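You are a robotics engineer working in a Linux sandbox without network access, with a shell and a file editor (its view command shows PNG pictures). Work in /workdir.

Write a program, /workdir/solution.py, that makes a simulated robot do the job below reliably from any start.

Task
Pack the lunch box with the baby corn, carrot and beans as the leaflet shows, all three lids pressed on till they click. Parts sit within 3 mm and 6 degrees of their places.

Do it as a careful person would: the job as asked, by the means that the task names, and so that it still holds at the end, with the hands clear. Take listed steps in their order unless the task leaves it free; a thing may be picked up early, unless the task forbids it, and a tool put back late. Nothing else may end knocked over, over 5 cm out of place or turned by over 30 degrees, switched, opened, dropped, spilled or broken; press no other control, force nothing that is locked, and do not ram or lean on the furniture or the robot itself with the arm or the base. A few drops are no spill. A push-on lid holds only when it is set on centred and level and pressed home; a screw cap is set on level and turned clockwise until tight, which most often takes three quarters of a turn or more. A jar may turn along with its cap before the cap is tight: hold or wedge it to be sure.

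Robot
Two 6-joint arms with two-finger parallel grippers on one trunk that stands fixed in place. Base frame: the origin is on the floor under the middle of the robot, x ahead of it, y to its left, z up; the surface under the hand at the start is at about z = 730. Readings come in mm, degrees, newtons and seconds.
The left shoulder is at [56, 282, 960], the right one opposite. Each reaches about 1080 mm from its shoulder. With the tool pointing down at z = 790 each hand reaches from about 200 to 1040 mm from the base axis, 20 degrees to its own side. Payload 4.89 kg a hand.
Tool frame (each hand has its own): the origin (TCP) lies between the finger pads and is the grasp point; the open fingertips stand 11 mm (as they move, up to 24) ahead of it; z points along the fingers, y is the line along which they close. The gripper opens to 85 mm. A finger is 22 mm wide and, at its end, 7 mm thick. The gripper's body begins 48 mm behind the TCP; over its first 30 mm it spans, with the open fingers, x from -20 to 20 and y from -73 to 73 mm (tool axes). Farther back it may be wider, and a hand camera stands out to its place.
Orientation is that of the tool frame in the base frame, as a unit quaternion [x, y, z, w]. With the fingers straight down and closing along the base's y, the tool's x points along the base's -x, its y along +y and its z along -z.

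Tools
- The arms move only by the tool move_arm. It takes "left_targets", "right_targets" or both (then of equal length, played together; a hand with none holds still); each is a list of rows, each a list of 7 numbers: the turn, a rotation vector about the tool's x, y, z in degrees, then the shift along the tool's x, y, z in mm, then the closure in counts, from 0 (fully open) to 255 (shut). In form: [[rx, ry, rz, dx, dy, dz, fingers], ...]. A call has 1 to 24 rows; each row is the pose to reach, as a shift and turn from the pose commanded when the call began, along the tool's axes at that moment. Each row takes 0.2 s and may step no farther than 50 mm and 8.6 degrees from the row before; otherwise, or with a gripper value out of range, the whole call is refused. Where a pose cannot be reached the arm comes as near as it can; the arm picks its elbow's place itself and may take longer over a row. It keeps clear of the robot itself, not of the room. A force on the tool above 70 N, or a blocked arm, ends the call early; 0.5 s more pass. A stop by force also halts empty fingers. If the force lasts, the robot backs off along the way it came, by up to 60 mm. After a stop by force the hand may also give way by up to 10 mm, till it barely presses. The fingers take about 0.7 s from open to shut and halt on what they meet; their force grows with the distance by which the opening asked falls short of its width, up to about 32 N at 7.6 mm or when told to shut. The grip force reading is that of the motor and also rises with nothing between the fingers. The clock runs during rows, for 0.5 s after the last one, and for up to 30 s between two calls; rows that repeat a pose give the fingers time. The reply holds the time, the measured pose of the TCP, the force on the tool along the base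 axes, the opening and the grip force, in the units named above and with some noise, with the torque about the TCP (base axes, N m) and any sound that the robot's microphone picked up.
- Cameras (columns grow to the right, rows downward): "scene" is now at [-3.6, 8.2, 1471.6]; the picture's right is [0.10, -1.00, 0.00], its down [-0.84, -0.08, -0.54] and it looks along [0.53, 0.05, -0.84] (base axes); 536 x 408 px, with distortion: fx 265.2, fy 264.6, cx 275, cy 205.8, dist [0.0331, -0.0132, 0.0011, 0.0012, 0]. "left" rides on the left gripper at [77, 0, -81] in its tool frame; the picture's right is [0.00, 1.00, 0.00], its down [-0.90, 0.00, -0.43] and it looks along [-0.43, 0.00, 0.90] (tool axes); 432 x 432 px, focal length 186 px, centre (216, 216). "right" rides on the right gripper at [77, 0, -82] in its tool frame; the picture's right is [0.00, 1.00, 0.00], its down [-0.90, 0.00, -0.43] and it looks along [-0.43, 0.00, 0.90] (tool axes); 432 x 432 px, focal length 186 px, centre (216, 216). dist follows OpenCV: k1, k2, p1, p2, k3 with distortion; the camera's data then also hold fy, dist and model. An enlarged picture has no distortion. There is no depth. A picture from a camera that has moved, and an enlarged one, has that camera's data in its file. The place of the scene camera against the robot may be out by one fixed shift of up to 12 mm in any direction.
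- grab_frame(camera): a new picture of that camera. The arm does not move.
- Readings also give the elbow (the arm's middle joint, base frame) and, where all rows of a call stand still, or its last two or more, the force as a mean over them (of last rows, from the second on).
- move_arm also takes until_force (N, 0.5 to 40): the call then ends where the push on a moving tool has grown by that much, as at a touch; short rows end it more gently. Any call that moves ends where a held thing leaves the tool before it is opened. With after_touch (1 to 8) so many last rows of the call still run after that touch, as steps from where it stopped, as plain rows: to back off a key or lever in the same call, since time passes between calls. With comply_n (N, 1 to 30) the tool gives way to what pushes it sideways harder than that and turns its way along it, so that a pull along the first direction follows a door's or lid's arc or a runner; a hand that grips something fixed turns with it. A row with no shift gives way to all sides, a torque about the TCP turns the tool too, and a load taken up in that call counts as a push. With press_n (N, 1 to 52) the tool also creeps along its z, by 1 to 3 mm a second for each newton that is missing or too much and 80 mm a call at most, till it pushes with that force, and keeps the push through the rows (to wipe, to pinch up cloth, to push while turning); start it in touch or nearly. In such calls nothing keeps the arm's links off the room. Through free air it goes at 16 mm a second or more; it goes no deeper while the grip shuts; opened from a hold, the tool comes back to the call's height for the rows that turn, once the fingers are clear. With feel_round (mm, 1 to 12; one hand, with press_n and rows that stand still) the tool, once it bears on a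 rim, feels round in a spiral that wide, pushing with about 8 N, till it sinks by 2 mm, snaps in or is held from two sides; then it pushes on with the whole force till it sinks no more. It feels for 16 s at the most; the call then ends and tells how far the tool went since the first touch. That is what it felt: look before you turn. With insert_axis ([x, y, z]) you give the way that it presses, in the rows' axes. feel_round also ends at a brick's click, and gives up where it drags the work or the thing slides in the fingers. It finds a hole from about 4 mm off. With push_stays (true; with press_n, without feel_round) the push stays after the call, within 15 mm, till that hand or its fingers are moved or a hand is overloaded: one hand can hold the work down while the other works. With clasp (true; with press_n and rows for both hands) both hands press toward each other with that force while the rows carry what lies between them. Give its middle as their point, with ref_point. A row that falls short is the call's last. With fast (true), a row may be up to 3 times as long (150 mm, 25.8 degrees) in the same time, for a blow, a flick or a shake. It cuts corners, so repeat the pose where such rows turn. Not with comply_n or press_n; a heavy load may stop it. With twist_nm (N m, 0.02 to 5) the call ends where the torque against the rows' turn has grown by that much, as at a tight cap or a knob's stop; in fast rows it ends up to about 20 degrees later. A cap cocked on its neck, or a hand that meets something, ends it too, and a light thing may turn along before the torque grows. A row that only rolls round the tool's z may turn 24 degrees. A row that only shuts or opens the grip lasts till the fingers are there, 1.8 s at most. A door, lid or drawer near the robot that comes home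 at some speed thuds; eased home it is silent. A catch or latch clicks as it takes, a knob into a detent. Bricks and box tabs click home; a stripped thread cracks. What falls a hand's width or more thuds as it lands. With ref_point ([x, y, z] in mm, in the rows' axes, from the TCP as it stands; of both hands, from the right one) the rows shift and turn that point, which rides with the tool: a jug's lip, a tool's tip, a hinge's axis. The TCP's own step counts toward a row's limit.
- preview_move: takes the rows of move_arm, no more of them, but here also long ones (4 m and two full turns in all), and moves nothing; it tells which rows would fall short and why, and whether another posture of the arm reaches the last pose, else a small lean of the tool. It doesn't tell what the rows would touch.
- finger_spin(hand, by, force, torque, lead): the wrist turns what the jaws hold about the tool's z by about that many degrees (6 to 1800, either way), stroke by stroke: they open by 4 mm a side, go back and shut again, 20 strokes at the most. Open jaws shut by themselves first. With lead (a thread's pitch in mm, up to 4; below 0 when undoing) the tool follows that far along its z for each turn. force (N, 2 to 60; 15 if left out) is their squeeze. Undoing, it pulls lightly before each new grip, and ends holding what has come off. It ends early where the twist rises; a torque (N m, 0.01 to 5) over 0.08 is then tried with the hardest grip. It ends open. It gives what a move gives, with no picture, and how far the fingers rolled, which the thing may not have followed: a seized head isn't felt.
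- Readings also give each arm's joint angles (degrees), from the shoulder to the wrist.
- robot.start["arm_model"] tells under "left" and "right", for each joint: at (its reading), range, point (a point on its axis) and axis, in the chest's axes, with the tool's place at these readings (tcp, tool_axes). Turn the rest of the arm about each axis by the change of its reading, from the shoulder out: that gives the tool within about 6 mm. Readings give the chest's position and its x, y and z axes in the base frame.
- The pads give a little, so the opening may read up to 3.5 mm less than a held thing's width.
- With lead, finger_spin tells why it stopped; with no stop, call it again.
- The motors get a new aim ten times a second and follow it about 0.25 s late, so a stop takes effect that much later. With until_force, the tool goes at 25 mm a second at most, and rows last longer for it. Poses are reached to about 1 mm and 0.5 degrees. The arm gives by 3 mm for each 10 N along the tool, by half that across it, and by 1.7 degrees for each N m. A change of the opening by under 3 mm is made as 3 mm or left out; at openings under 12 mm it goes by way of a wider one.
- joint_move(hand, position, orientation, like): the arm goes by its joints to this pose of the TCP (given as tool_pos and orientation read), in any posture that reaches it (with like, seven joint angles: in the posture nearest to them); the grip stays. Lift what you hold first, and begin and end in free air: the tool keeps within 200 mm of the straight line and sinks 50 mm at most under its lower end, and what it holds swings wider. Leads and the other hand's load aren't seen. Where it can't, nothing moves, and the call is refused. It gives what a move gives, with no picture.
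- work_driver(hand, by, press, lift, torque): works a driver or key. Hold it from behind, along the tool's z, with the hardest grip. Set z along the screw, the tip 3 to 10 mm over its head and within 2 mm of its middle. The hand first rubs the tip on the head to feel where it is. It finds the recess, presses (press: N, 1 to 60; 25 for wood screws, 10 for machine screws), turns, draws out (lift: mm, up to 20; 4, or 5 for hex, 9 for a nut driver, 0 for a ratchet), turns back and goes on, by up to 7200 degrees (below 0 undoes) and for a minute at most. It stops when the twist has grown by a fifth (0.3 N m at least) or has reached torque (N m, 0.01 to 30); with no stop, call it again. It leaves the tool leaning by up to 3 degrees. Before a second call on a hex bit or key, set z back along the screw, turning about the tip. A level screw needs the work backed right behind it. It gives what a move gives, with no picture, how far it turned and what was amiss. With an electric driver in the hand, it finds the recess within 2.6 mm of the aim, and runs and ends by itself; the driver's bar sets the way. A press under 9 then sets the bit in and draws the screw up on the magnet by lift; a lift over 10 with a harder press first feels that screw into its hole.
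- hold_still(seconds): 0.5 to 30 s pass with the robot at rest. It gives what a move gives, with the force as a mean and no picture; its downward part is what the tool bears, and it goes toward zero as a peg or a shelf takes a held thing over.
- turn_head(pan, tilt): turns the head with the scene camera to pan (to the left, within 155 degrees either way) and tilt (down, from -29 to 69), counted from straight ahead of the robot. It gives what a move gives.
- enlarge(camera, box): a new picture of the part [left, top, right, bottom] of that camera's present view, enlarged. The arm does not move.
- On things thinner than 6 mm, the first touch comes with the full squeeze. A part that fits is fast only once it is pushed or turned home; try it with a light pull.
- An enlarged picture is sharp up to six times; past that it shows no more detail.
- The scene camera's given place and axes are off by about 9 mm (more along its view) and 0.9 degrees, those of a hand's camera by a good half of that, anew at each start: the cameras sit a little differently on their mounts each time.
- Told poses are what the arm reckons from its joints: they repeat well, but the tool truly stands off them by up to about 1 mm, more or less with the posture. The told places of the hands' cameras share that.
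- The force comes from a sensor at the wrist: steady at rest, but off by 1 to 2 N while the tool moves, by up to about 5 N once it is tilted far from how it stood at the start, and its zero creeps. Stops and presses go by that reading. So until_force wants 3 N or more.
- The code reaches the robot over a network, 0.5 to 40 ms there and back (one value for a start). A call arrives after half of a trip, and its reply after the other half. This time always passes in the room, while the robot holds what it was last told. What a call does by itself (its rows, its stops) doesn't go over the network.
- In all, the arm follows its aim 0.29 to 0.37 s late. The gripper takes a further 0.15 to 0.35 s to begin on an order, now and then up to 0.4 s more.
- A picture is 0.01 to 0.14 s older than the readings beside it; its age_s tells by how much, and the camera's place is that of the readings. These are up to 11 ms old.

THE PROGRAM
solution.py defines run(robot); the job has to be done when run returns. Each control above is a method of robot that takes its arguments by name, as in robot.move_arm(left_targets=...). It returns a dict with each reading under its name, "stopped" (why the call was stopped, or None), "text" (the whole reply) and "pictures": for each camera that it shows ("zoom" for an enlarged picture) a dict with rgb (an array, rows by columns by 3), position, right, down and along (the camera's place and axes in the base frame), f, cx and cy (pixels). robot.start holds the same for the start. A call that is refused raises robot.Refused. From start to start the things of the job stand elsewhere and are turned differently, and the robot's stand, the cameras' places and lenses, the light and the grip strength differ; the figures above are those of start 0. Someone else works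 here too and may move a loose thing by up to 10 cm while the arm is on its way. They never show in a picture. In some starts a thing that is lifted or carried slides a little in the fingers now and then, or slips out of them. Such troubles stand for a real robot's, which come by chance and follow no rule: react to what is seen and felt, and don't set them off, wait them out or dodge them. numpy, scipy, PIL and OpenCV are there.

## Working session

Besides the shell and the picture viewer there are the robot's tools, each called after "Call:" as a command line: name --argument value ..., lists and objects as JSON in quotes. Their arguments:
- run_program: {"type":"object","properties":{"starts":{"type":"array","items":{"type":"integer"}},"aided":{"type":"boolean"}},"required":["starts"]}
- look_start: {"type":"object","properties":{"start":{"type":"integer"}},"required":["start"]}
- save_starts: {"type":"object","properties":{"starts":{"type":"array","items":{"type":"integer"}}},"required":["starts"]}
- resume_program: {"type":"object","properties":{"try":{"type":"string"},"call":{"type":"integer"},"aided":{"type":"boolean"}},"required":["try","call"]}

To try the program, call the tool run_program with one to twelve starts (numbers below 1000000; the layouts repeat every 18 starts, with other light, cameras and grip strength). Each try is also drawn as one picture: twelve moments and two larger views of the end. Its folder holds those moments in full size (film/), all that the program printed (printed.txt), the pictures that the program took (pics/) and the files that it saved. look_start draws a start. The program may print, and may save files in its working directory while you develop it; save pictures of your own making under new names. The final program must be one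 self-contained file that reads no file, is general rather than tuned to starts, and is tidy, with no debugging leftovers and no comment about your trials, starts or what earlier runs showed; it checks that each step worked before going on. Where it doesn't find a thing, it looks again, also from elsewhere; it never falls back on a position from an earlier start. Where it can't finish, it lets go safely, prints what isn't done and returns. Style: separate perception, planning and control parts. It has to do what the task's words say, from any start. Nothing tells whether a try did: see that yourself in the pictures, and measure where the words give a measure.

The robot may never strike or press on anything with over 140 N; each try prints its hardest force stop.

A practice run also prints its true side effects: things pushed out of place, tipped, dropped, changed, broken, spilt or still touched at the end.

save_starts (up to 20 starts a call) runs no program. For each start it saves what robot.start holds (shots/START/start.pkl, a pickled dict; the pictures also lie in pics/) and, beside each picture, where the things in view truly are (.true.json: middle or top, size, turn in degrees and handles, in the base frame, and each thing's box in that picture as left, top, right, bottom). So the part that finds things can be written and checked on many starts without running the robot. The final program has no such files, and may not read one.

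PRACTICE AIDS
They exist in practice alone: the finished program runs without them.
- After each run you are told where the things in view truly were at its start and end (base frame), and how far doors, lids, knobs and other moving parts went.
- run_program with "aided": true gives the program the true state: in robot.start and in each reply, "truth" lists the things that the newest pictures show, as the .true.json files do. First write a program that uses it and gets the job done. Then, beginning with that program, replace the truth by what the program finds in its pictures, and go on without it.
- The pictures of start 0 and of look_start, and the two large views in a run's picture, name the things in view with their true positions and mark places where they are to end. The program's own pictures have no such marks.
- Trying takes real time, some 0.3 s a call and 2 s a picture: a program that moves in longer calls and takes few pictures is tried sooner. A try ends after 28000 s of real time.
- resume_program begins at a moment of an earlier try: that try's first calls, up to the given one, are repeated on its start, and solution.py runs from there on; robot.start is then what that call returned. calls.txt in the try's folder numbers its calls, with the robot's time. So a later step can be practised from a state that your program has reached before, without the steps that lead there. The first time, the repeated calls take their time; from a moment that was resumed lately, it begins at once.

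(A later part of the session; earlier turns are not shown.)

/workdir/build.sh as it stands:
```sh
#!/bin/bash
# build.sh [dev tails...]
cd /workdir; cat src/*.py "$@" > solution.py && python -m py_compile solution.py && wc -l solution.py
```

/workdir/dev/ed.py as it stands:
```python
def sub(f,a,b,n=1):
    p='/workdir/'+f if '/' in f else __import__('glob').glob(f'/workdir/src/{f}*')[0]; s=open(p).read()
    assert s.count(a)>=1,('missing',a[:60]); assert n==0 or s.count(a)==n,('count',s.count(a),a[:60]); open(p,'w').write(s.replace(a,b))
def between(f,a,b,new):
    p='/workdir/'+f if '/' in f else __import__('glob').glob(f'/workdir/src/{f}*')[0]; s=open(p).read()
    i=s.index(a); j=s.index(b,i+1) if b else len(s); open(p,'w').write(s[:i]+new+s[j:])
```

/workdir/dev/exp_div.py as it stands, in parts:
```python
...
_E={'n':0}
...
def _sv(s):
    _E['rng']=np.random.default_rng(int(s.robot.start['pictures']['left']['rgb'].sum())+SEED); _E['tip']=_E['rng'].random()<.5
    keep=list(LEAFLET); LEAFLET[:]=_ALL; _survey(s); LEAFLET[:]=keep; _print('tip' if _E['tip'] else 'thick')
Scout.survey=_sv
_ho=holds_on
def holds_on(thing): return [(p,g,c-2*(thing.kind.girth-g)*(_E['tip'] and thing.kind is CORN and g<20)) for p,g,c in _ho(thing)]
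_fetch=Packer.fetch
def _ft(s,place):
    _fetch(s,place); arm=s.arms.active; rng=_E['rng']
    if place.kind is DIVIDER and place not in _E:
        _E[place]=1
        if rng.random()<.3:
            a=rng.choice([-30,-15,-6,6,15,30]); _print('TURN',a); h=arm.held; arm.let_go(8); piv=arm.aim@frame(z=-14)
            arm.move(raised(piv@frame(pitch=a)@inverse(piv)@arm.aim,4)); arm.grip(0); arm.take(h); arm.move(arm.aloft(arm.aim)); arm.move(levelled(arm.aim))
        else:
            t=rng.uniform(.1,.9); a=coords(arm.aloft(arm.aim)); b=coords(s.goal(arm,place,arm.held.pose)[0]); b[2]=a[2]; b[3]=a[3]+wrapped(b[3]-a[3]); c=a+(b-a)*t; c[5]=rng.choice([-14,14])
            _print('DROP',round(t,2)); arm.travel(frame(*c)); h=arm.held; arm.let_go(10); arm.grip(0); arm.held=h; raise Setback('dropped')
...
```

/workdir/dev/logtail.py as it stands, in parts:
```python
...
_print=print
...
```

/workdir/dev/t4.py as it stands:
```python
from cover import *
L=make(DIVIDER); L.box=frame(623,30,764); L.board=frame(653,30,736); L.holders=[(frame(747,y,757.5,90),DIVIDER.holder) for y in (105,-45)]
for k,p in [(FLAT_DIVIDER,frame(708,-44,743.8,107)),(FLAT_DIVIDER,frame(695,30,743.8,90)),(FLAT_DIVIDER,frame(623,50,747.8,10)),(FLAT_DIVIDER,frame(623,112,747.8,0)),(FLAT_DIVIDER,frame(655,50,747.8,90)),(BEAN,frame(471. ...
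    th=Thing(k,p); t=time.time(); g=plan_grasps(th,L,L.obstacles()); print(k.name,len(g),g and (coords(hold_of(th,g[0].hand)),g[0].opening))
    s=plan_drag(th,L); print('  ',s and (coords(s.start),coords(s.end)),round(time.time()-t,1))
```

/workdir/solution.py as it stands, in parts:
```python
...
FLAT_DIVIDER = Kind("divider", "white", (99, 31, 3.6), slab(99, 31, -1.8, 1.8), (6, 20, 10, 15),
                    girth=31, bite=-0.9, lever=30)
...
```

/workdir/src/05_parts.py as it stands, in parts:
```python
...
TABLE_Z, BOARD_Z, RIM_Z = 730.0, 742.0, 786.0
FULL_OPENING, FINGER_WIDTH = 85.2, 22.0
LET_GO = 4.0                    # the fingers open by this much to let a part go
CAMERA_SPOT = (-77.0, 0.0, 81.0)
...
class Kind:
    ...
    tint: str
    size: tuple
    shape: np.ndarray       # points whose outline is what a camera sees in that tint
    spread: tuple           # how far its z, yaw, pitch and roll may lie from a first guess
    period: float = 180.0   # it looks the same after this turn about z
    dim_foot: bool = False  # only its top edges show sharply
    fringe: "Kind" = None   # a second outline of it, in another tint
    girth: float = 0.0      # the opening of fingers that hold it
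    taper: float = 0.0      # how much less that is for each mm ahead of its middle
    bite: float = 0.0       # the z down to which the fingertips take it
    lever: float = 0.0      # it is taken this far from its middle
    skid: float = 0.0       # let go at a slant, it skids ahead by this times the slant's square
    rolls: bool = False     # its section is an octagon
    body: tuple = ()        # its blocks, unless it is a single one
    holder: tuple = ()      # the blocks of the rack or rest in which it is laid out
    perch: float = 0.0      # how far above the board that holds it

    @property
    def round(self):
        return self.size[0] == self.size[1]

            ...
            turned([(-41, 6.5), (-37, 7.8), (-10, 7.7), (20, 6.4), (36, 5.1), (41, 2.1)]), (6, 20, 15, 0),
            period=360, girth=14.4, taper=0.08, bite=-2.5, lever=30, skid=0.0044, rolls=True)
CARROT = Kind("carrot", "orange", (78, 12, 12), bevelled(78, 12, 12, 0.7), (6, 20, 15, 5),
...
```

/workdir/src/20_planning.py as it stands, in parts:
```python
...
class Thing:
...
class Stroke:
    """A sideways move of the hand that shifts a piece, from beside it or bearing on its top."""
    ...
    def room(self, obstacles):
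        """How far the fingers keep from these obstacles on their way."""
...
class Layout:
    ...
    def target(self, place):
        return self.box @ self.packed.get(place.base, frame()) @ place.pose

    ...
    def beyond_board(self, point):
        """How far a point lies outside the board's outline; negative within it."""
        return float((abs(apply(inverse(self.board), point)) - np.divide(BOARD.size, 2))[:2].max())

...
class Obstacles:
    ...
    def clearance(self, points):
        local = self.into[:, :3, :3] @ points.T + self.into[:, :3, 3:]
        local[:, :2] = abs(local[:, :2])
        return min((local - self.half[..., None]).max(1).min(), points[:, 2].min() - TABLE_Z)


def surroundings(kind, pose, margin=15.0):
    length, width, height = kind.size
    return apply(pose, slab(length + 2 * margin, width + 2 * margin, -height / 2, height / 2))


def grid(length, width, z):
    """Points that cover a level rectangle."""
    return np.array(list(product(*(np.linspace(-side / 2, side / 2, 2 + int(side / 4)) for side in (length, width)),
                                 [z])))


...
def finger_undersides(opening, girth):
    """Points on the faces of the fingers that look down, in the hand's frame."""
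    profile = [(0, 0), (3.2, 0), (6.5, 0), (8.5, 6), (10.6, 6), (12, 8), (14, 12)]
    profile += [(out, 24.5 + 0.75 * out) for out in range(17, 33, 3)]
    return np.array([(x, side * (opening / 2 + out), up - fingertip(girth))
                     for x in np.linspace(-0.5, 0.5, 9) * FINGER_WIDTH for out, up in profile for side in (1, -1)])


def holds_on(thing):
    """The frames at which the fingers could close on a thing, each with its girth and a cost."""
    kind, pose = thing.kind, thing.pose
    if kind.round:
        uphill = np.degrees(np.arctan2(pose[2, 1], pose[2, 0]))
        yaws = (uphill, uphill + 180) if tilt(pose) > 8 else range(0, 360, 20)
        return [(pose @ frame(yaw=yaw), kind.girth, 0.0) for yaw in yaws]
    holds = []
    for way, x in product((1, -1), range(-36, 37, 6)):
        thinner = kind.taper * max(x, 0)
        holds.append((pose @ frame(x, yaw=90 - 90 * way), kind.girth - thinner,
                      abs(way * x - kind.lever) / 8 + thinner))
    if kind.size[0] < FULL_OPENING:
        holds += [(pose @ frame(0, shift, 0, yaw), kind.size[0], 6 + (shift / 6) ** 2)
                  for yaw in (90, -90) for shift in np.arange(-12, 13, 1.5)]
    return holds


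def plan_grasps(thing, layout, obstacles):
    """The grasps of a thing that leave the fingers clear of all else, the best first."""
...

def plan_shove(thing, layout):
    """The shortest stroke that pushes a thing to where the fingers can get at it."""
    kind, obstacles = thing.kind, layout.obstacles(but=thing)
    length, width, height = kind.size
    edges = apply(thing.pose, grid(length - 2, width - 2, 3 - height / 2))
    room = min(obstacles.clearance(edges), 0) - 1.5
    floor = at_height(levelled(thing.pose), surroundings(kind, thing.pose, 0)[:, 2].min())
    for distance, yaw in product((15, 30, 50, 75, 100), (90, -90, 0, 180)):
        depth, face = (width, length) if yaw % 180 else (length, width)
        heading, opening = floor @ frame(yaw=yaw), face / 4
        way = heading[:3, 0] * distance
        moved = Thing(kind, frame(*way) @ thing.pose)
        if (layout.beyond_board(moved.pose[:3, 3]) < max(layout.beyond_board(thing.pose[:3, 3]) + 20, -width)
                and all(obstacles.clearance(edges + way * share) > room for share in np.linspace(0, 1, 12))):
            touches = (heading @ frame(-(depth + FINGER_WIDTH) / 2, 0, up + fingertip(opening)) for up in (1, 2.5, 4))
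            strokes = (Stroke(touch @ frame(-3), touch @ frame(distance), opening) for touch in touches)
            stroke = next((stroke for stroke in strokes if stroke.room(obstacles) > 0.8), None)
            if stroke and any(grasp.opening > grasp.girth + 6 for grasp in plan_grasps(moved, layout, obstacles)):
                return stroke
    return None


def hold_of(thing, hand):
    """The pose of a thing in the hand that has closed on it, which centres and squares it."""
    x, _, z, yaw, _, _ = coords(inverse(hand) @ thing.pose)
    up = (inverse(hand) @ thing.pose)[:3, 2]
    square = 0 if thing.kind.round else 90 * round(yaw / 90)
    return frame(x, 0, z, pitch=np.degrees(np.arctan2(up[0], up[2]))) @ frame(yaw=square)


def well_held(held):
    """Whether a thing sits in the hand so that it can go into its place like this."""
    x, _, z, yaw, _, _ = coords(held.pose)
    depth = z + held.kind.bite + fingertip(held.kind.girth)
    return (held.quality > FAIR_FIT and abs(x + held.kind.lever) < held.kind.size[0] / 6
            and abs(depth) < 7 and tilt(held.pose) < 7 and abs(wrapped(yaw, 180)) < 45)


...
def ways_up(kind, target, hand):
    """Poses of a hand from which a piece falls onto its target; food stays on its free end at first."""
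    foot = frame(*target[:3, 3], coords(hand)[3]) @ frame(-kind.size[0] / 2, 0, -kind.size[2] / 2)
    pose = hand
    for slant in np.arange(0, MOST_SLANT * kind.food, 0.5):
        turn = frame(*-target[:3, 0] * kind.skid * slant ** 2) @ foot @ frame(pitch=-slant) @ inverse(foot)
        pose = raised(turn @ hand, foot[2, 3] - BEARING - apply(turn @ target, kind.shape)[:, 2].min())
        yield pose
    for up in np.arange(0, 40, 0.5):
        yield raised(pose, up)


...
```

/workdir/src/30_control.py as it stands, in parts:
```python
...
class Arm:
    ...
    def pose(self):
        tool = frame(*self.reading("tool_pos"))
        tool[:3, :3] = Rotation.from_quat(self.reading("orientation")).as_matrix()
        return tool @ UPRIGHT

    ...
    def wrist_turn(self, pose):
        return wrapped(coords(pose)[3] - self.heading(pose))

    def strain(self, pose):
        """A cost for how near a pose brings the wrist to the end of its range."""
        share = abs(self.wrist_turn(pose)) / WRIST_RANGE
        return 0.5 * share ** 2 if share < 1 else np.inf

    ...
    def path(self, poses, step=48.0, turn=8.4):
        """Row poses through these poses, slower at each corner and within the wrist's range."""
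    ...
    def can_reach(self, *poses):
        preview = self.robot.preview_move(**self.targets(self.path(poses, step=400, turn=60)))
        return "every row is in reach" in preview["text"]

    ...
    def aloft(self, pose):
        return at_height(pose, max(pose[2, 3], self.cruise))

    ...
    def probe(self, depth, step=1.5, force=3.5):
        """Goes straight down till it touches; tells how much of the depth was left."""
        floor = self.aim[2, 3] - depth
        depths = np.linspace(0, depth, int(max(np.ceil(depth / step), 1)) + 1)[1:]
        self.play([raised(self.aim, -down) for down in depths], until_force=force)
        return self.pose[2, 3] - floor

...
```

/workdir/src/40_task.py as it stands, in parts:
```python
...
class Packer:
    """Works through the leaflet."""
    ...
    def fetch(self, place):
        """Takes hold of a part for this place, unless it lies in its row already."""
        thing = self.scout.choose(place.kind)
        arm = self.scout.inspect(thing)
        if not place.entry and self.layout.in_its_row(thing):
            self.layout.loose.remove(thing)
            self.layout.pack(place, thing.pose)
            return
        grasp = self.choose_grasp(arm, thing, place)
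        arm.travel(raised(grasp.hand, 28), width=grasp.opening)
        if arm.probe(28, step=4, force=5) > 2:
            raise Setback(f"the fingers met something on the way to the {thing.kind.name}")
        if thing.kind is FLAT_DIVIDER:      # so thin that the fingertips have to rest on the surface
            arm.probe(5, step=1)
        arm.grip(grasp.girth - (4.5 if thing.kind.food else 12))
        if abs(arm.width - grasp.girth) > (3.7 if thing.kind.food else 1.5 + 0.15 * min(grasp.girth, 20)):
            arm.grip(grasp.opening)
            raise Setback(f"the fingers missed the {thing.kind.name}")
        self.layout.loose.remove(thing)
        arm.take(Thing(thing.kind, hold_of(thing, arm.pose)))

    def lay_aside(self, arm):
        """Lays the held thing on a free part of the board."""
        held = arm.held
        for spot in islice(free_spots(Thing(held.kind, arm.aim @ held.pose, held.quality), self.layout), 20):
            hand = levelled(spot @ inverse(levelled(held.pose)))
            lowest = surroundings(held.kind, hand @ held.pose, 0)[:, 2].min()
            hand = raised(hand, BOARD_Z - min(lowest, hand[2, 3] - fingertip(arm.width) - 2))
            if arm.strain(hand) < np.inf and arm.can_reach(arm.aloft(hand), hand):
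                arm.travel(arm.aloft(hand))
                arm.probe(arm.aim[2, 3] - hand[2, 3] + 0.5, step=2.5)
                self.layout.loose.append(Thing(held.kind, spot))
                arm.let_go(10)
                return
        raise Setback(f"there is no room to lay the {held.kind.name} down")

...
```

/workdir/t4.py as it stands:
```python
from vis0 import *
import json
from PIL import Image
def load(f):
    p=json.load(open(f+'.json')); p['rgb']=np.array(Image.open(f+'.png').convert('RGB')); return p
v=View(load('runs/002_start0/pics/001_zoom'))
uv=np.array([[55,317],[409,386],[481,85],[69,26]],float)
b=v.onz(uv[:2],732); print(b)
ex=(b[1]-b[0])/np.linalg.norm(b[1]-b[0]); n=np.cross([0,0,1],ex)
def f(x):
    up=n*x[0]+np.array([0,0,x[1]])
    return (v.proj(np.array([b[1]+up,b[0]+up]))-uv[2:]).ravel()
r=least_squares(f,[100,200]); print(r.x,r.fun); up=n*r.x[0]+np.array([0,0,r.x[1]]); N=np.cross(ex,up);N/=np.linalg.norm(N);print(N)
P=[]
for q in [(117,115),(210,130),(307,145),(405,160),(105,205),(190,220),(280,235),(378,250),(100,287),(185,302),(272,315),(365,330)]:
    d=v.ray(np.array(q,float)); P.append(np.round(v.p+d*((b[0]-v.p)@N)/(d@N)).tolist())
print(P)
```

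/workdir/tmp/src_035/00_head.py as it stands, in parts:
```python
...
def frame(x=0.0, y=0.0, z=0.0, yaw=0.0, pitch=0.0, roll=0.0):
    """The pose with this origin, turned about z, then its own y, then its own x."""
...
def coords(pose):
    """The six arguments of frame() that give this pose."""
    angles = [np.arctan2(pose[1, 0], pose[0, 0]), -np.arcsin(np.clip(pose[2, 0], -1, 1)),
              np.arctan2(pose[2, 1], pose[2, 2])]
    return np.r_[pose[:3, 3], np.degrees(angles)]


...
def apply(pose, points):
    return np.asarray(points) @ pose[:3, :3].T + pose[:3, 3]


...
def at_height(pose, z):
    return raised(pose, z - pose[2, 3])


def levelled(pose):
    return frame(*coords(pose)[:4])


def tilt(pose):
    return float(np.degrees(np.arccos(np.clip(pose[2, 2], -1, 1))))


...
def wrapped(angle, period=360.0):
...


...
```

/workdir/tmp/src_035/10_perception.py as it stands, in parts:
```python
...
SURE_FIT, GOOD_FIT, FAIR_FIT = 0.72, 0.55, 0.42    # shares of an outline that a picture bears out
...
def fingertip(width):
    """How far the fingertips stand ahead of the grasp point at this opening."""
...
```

```bash
cd /workdir && python dev/low2.py 035 bean | cut -c1-150 | awk '{print $1,$2,$4,$5,$9,$10,$12 $13 $14}' | paste - - ; echo; python dev/low2.py 035 carrot | awk '{print $1,$2,$4,$5,$9,$10,$12 $13 $14}' | paste - - 
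```

```text
s19 101 fit0 dx-0.3 left0.9 F3.6 [-0.2,-1.4,0.3]	s20 104 fit0 dx-0.2 left0.9 F2.7 [-0.3,-10.9,-0.0]
s20 105 fit0 dx-0.2 left1.4 F4.3 [-0.3,-11.2,-0.1]	s20 105 fit0 dx-0.4 left0.7 F4.0 [-0.7,0.1,0.1]
s20 109 fit0 dx-0.2 left0.8 F2.6 [-0.1,-1.4,0.3]	s20 111 fit0 dx+0.0 left0.9 F-0.5T [0.3,0.4,-0.5]
s20 110 fit0 dx+0.1 left0.7 F3.3 [-0.2,-1.2,0.4]	s20 107 fit0 dx-0.1 left0.4 F2.3 [-0.1,-10.7,0.5]
s20 103 fit0 dx-0.1 left0.5 F0.5 [-0.2,-11.2,-0.5]	s20 110 fit0 dx-0.2 left0.9 F3.2 [-0.1,-11.3,-0.2]
s20 111 fit0 dx+0.1 left1.3 F1.5 [-0.4,-10.4,0.0]	s20 107 fit0 dx+0.0 left0.8 F0.5T [-1.3,-1.2,1.0]
s20 104 fit0 dx-0.2 left0.5 F2.1 [-0.4,-0.0,-0.4]	s20 101 fit0 dx-0.0 left0.8 F3.6 [-0.0,-10.0,0.1]
s20 109 fit0 dx-0.4 left0.8 F4.1 [0.5,-10.5,0.1]	s20 106 fit0 dx-0.1 left1.2 F0.3T [-0.5,-1.0,0.4]
s21 106 fit0 dx+0.2 left1.0 F2.0 [-0.1,-11.2,-0.1]	s31 110 fit0 dx+0.2 left0.7 F4.3 [-0.0,-0.2,0.4]
s32 103 fit0 dx+0.3 left1.2 F1.8 [0.8,0.1,-0.1]	s32 107 fit0 dx+0.1 left1.2 F2.4 [-0.5,0.1,0.1]
s32 101 fit0 dx-0.1 left1.2 F3.5 [-0.2,-0.4,0.1]	s32 105 fit0 dx-0.0 left1.3 F3.3T [-0.4,-0.2,0.1]
s32 104 fit0 dx-0.0 left0.8 F1.9 [0.4,-0.3,-0.0]	s32 106 fit0 dx-0.0 left2.1 F-0.9T [0.2,-0.2,-0.3]
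s32 111 fit0 dx-0.2 left0.7 F0.3T [0.5,-0.2,-0.4]	s33 109 fit0 dx-0.2 left-0.4 F1.6 [-0.2,-0.5,0.1]

s0 103 fit0 dx-0.2 left1.9 F0.3T [0.6,-13.4,-0.2]	s17 107 fit0 dx-0.1 left1.1 F2.0 [-0.4,-11.6,0.1]
s17 111 fit0 dx-0.3 left1.2 F0.5T [-0.0,-11.5,-0.0]	s18 101 fit0 dx+0.2 left1.6 F3.9 [-0.2,0.1,0.0]
s18 106 fit0 dx+0.2 left1.4 F2.3 [0.2,-11.7,-0.1]	s18 111 fit0 dx+0.0 left1.7 F0.8T [-0.1,0.2,-0.1]
s18 103 fit0 dx-0.2 left1.0 F1.1 [-0.7,0.9,-1.0]	s18 107 fit0 dx-0.2 left1.5 F2.0 [0.3,0.2,0.1]
s18 110 fit0 dx+0.1 left1.2 F4.0 [0.2,-11.3,-0.2]	s18 105 fit0 dx-0.3 left1.2 F1.8T [-0.4,-11.1,-0.1]
s18 106 fit0 dx+0.1 left1.7 F0.3T [-0.1,0.1,-0.3]	s18 109 fit1 dx-0.8 left1.5 F3.3 [-0.1,0.1,-0.2]
s18 110 fit0 dx+0.2 left1.5 F0.7T [-0.0,0.9,0.0]	s18 105 fit0 dx-0.2 left2.2 F1.8T [0.5,0.3,-0.2]
s18 104 fit0 dx-0.0 left1.7 F2.5 [1.0,-11.5,-0.0]	s18 101 fit0 dx-0.0 left1.5 F1.8T [0.7,-11.3,-0.3]
s18 104 fit0 dx+0.0 left1.5 F1.1T [0.4,0.5,-0.1]	s18 109 fit0 dx-0.3 left2.0 F1.0T [0.9,-12.9,0.5]
s31 103 fit0 dx-0.6 left1.7 F-0.6T [0.1,-0.4,0.1]	s31 106 fit0 dx-0.4 left2.1 F-0.4T [0.5,0.0,-0.2]
s31 109 fit0 dx+0.2 left1.7 F1.4T [0.5,-0.5,0.2]	s31 111 fit0 dx-0.0 left1.3 F2.7 [0.1,-0.1,0.0]
s31 104 fit0 dx+0.4 left1.2 F0.9T [0.6,-0.1,-0.2]	s32 107 fit0 dx-0.1 left1.4 F0.3T [0.4,-0.3,-0.2]
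s32 110 fit0 dx-0.2 left1.6 F0.9T [-0.8,0.5,1.5]	s32 105 fit0 dx+0.1 left2.1 F2.9T [0.6,0.3,-0.1]
s32 101 fit0 dx-0.0 left1.9 F1.6T [0.7,0.1,-0.0]	
```

```bash
cd /workdir/dev && grep -n "plan_shove\|in_the_way" ../src/* | head; cat > /tmp/e2.py <<'EOF'
import sys; sys.path.insert(0,'/workdir/dev')
from ed import *
sub('05','''    skid: float = 0.0       # let go at a slant, it skids ahead by this times the slant's square\n''','')
sub('05',' skid=0.0044,','')
sub('05','''# how much less that is for each mm ahead of its middle''','''# how much less that is for each mm toward its tip, by which it is put in''')
sub('20','''frame(*-target[:3, 0] * kind.skid * slant ** 2) @ foot''','foot')
sub('20','''        thinner = kind.taper * max(x, 0)
        holds.append((pose @ frame(x, yaw=90 - 90 * way), kind.girth - thinner,
                      abs(way * x - kind.lever) / 8 + thinner))
''','''        holds.append((pose @ frame(x, yaw=90 - 90 * way), kind.girth - kind.taper * max(x, 0),
                      abs(way * x - kind.lever) / 8 + 3 * (way < 0 < kind.taper)))
''')
sub('20','''    x, _, z, yaw, _, _ = coords(held.pose)
    depth = z + held.kind.bite + fingertip(held.kind.girth)
    return (held.quality > FAIR_FIT and abs(x + held.kind.lever) < held.kind.size[0] / 6
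            and abs(depth) < 7 and tilt(held.pose) < 7 and abs(wrapped(yaw, 180)) < 45)
''','''    kind, (x, _, z, yaw, _, _) = held.kind, coords(held.pose)
    depth = z + kind.bite + fingertip(kind.girth)
    return (held.quality > FAIR_FIT and abs(x + kind.lever) < kind.size[0] / 6 and abs(depth) < 7
            and tilt(held.pose) < 7 and abs(wrapped(yaw, 360 if kind.taper else 180)) < 45)
''')
sub('40','''            if arm.strain(hand) < np.inf and arm.can_reach(arm.aloft(hand), hand):
''','''            handy = arm.strain(hand) < np.inf and (not held.kind.taper or abs(arm.wrist_turn(spot)) < 125)
            if handy and arm.can_reach(arm.aloft(hand), hand):
''')
sub('dev/exp_div.py','''; _E['tip']=_E['rng'].random()<.5''','''; _E['rng'].random()''')
sub('dev/exp_div.py',"""; _print('tip' if _E['tip'] else 'thick')""",'')
between('dev/exp_div.py','_ho=holds_on','_fetch=Packer.fetch','')
sub('dev/exp_div.py','rng.random()<.3','rng.random()<.15')
sub('dev/t4.py','plan_drag','plan_shove')
EOF
python /tmp/e2.py; cd ..; ./build.sh; cd dev; python t4.py; cd ..; ./build.sh dev/logtail.py dev/exp_div.py
```

```text
../src/20_planning.py:100:    def in_the_way(self, thing):
../src/20_planning.py:199:def plan_shove(thing, layout):
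../src/40_task.py:123:                    key=lambda thing: (not self.layout.in_the_way(thing), thing.tries, -thing.quality))
../src/40_task.py:303:        stroke = plan_shove(thing, self.layout)
1754 solution.py
divider 0 []
   None 1.0
divider 0 []
   None 0.6
divider 132 (array([-30.  ,   0.  , -23.85,   0.  ,  -0.  ,   0.  ]), 43.0)
   (array([628.12,  20.95, 770.55, 100.  ,  -0.  ,   0.  ]), array([625.  ,  38.67, 770.55, 100.  ,  -0.  ,   0.  ])) 0.4
divider 0 []
   (array([623.  ,  82.5 , 770.55,  90.  ,  -0.  ,   0.  ]), array([623.  , 100.5 , 770.55,  90.  ,  -0.  ,   0.  ])) 0.4
divider 0 []
   (array([625.5 ,  50.  , 770.55,   0.  ,  -0.  ,   0.  ]), array([643.5 ,  50.  , 770.55,   0.  ,  -0.  ,   0.  ])) 0.4
bean 24 (array([-12. ,   0. , -10.3, -90. ,  -0. ,   0. ]), 85.2)
   None 0.5
bean 48 (array([ -9. ,   0. , -10.3, -90. ,  -0. ,   0. ]), 85.2)
   None 0.5
carrot 60 (array([ -7.5,   0. , -12.6, -90. ,  -0. ,   0. ]), 85.2)
   None 0.5
1852 solution.py
```

```bash
cd /workdir/dev && cat > /tmp/e3.py <<'EOF'
import sys; sys.path.insert(0,'/workdir/dev')
from ed import *
between('20','def plan_shove(','def hold_of(','''def plan_shove(thing, layout):
    """The shortest stroke that pushes a thing to where the fingers can get at it."""
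    kind, obstacles, opening = thing.kind, layout.obstacles(but=thing), 12.0
    length, width, height = kind.size
    core = apply(thing.pose, grid(length - 6, width - 6, 3 - height / 2))
    floor = at_height(levelled(thing.pose), surroundings(kind, thing.pose, 0)[:, 2].min())
    faces = (frame(-FINGER_WIDTH / 2), frame(-FINGER_THICKNESS - opening / 2, yaw=90))
    for distance, yaw in product((15, 30, 50, 75, 100), (90, -90, 0, 180)):
        side = floor @ frame(yaw=yaw) @ frame(-(width if yaw % 180 else length) / 2, 0, fingertip(opening))
        way = side[:3, 0] * distance
        moved = Thing(kind, frame(*way) @ thing.pose)
        if (layout.beyond_board(moved.pose[:3, 3]) < max(layout.beyond_board(thing.pose[:3, 3]) + 20, -width)
                and all(obstacles.clearance(core + way * share) > 0 for share in np.linspace(0.1, 1, 12))):
            touches = (side @ frame(0, aside, up) @ face
                       for up, aside, face in product((1, 2.5, 4), (0, 6, -6), faces))
            strokes = (Stroke(frame(*-3 * side[:3, 0]) @ touch, frame(*way) @ touch, opening) for touch in touches)
            stroke = next((stroke for stroke in strokes if stroke.room(obstacles) > 0.8), None)
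            if stroke and any(grasp.opening > grasp.girth + 6 for grasp in plan_grasps(moved, layout, obstacles)):
                return stroke
    return None


''')
sub('05','FULL_OPENING, FINGER_WIDTH = 85.2, 22.0\n','FULL_OPENING, FINGER_WIDTH, FINGER_THICKNESS = 85.2, 22.0, 6.5\n')
sub('20','[(0, 0), (3.2, 0), (6.5, 0), (8.5, 6)','[(0, 0), (FINGER_THICKNESS / 2, 0), (FINGER_THICKNESS, 0), (8.5, 6)')
sub('40','arm.probe(5, step=1)','arm.probe(7, step=1)')
sub('dev/t4.py','(FLAT_DIVIDER,frame(695,30,743.8,90)),','(FLAT_DIVIDER,frame(695,30,743.8,90)),(FLAT_DIVIDER,frame(731.3,-41.6,751.2,90,0,-29.3)),(FLAT_DIVIDER,frame(718,-30,743.8,73)),(FLAT_DIVIDER,frame(707,70,743.8,96.5)),')
EOF
python /tmp/e3.py; cd ..; ./build.sh; cd dev; python t4.py; cd ..; ./build.sh dev/logtail.py dev/exp_div.py
```

```text
1754 solution.py
divider 0 []
   None 0.5
divider 0 []
   (array([695.  , -35.  , 767.12, 180.  ,  -0.  ,   0.  ]), array([695.  ,  68.  , 767.12, 180.  ,  -0.  ,   0.  ])) 2.0
divider 0 []
   (array([ 731.3 , -105.1 ,  767.16,   90.  ,   -0.  ,    0.  ]), array([731.3 , -87.1 , 767.16,  90.  ,  -0.  ,   0.  ])) 0.6
divider 0 []
   (array([699.  , -92.16, 767.12, 163.  ,  -0.  ,   0.  ]), array([704.26, -74.95, 767.12, 163.  ,  -0.  ,   0.  ])) 0.4
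divider 0 []
   (array([714.19,   6.91, 767.12,  96.5 ,  -0.  ,   0.  ]), array([708.19,  59.57, 767.12,  96.5 ,  -0.  ,   0.  ])) 1.2
divider 132 (array([-30.  ,   0.  , -23.85,   0.  ,  -0.  ,   0.  ]), 43.0)
   None 0.2
divider 0 []
   None 0.3
divider 0 []
   None 0.5
bean 24 (array([-12. ,   0. , -10.3, -90. ,  -0. ,   0. ]), 85.2)
   None 1.0
bean 48 (array([ -9. ,   0. , -10.3, -90. ,  -0. ,   0. ]), 85.2)
   None 0.6
carrot 60 (array([ -7.5,   0. , -12.6, -90. ,  -0. ,   0. ]), 85.2)
   (array([557.  , -24.5 , 767.12, 180.  ,  -0.  ,   0.  ]), array([557.  ,  -6.5 , 767.12, 180.  ,  -0.  ,   0.  ])) 0.9
1852 solution.py
```

```bash
cd /workdir/dev && python - <<'EOF'
from ed import *
sub('20','(0, 6, -6), faces','(0, 5, -5, 10, -10), faces')
EOF
cd ..; ./build.sh; cd dev; python t4.py | head -2; cd ..; ./build.sh dev/logtail.py dev/exp_div.py
```

```text
1754 solution.py
divider 0 []
   (array([698.56,  21.08, 767.12,  17.  ,  -0.  ,   0.  ]), array([708.21, -10.47, 767.12,  17.  ,  -0.  ,   0.  ])) 0.8
1852 solution.py
```

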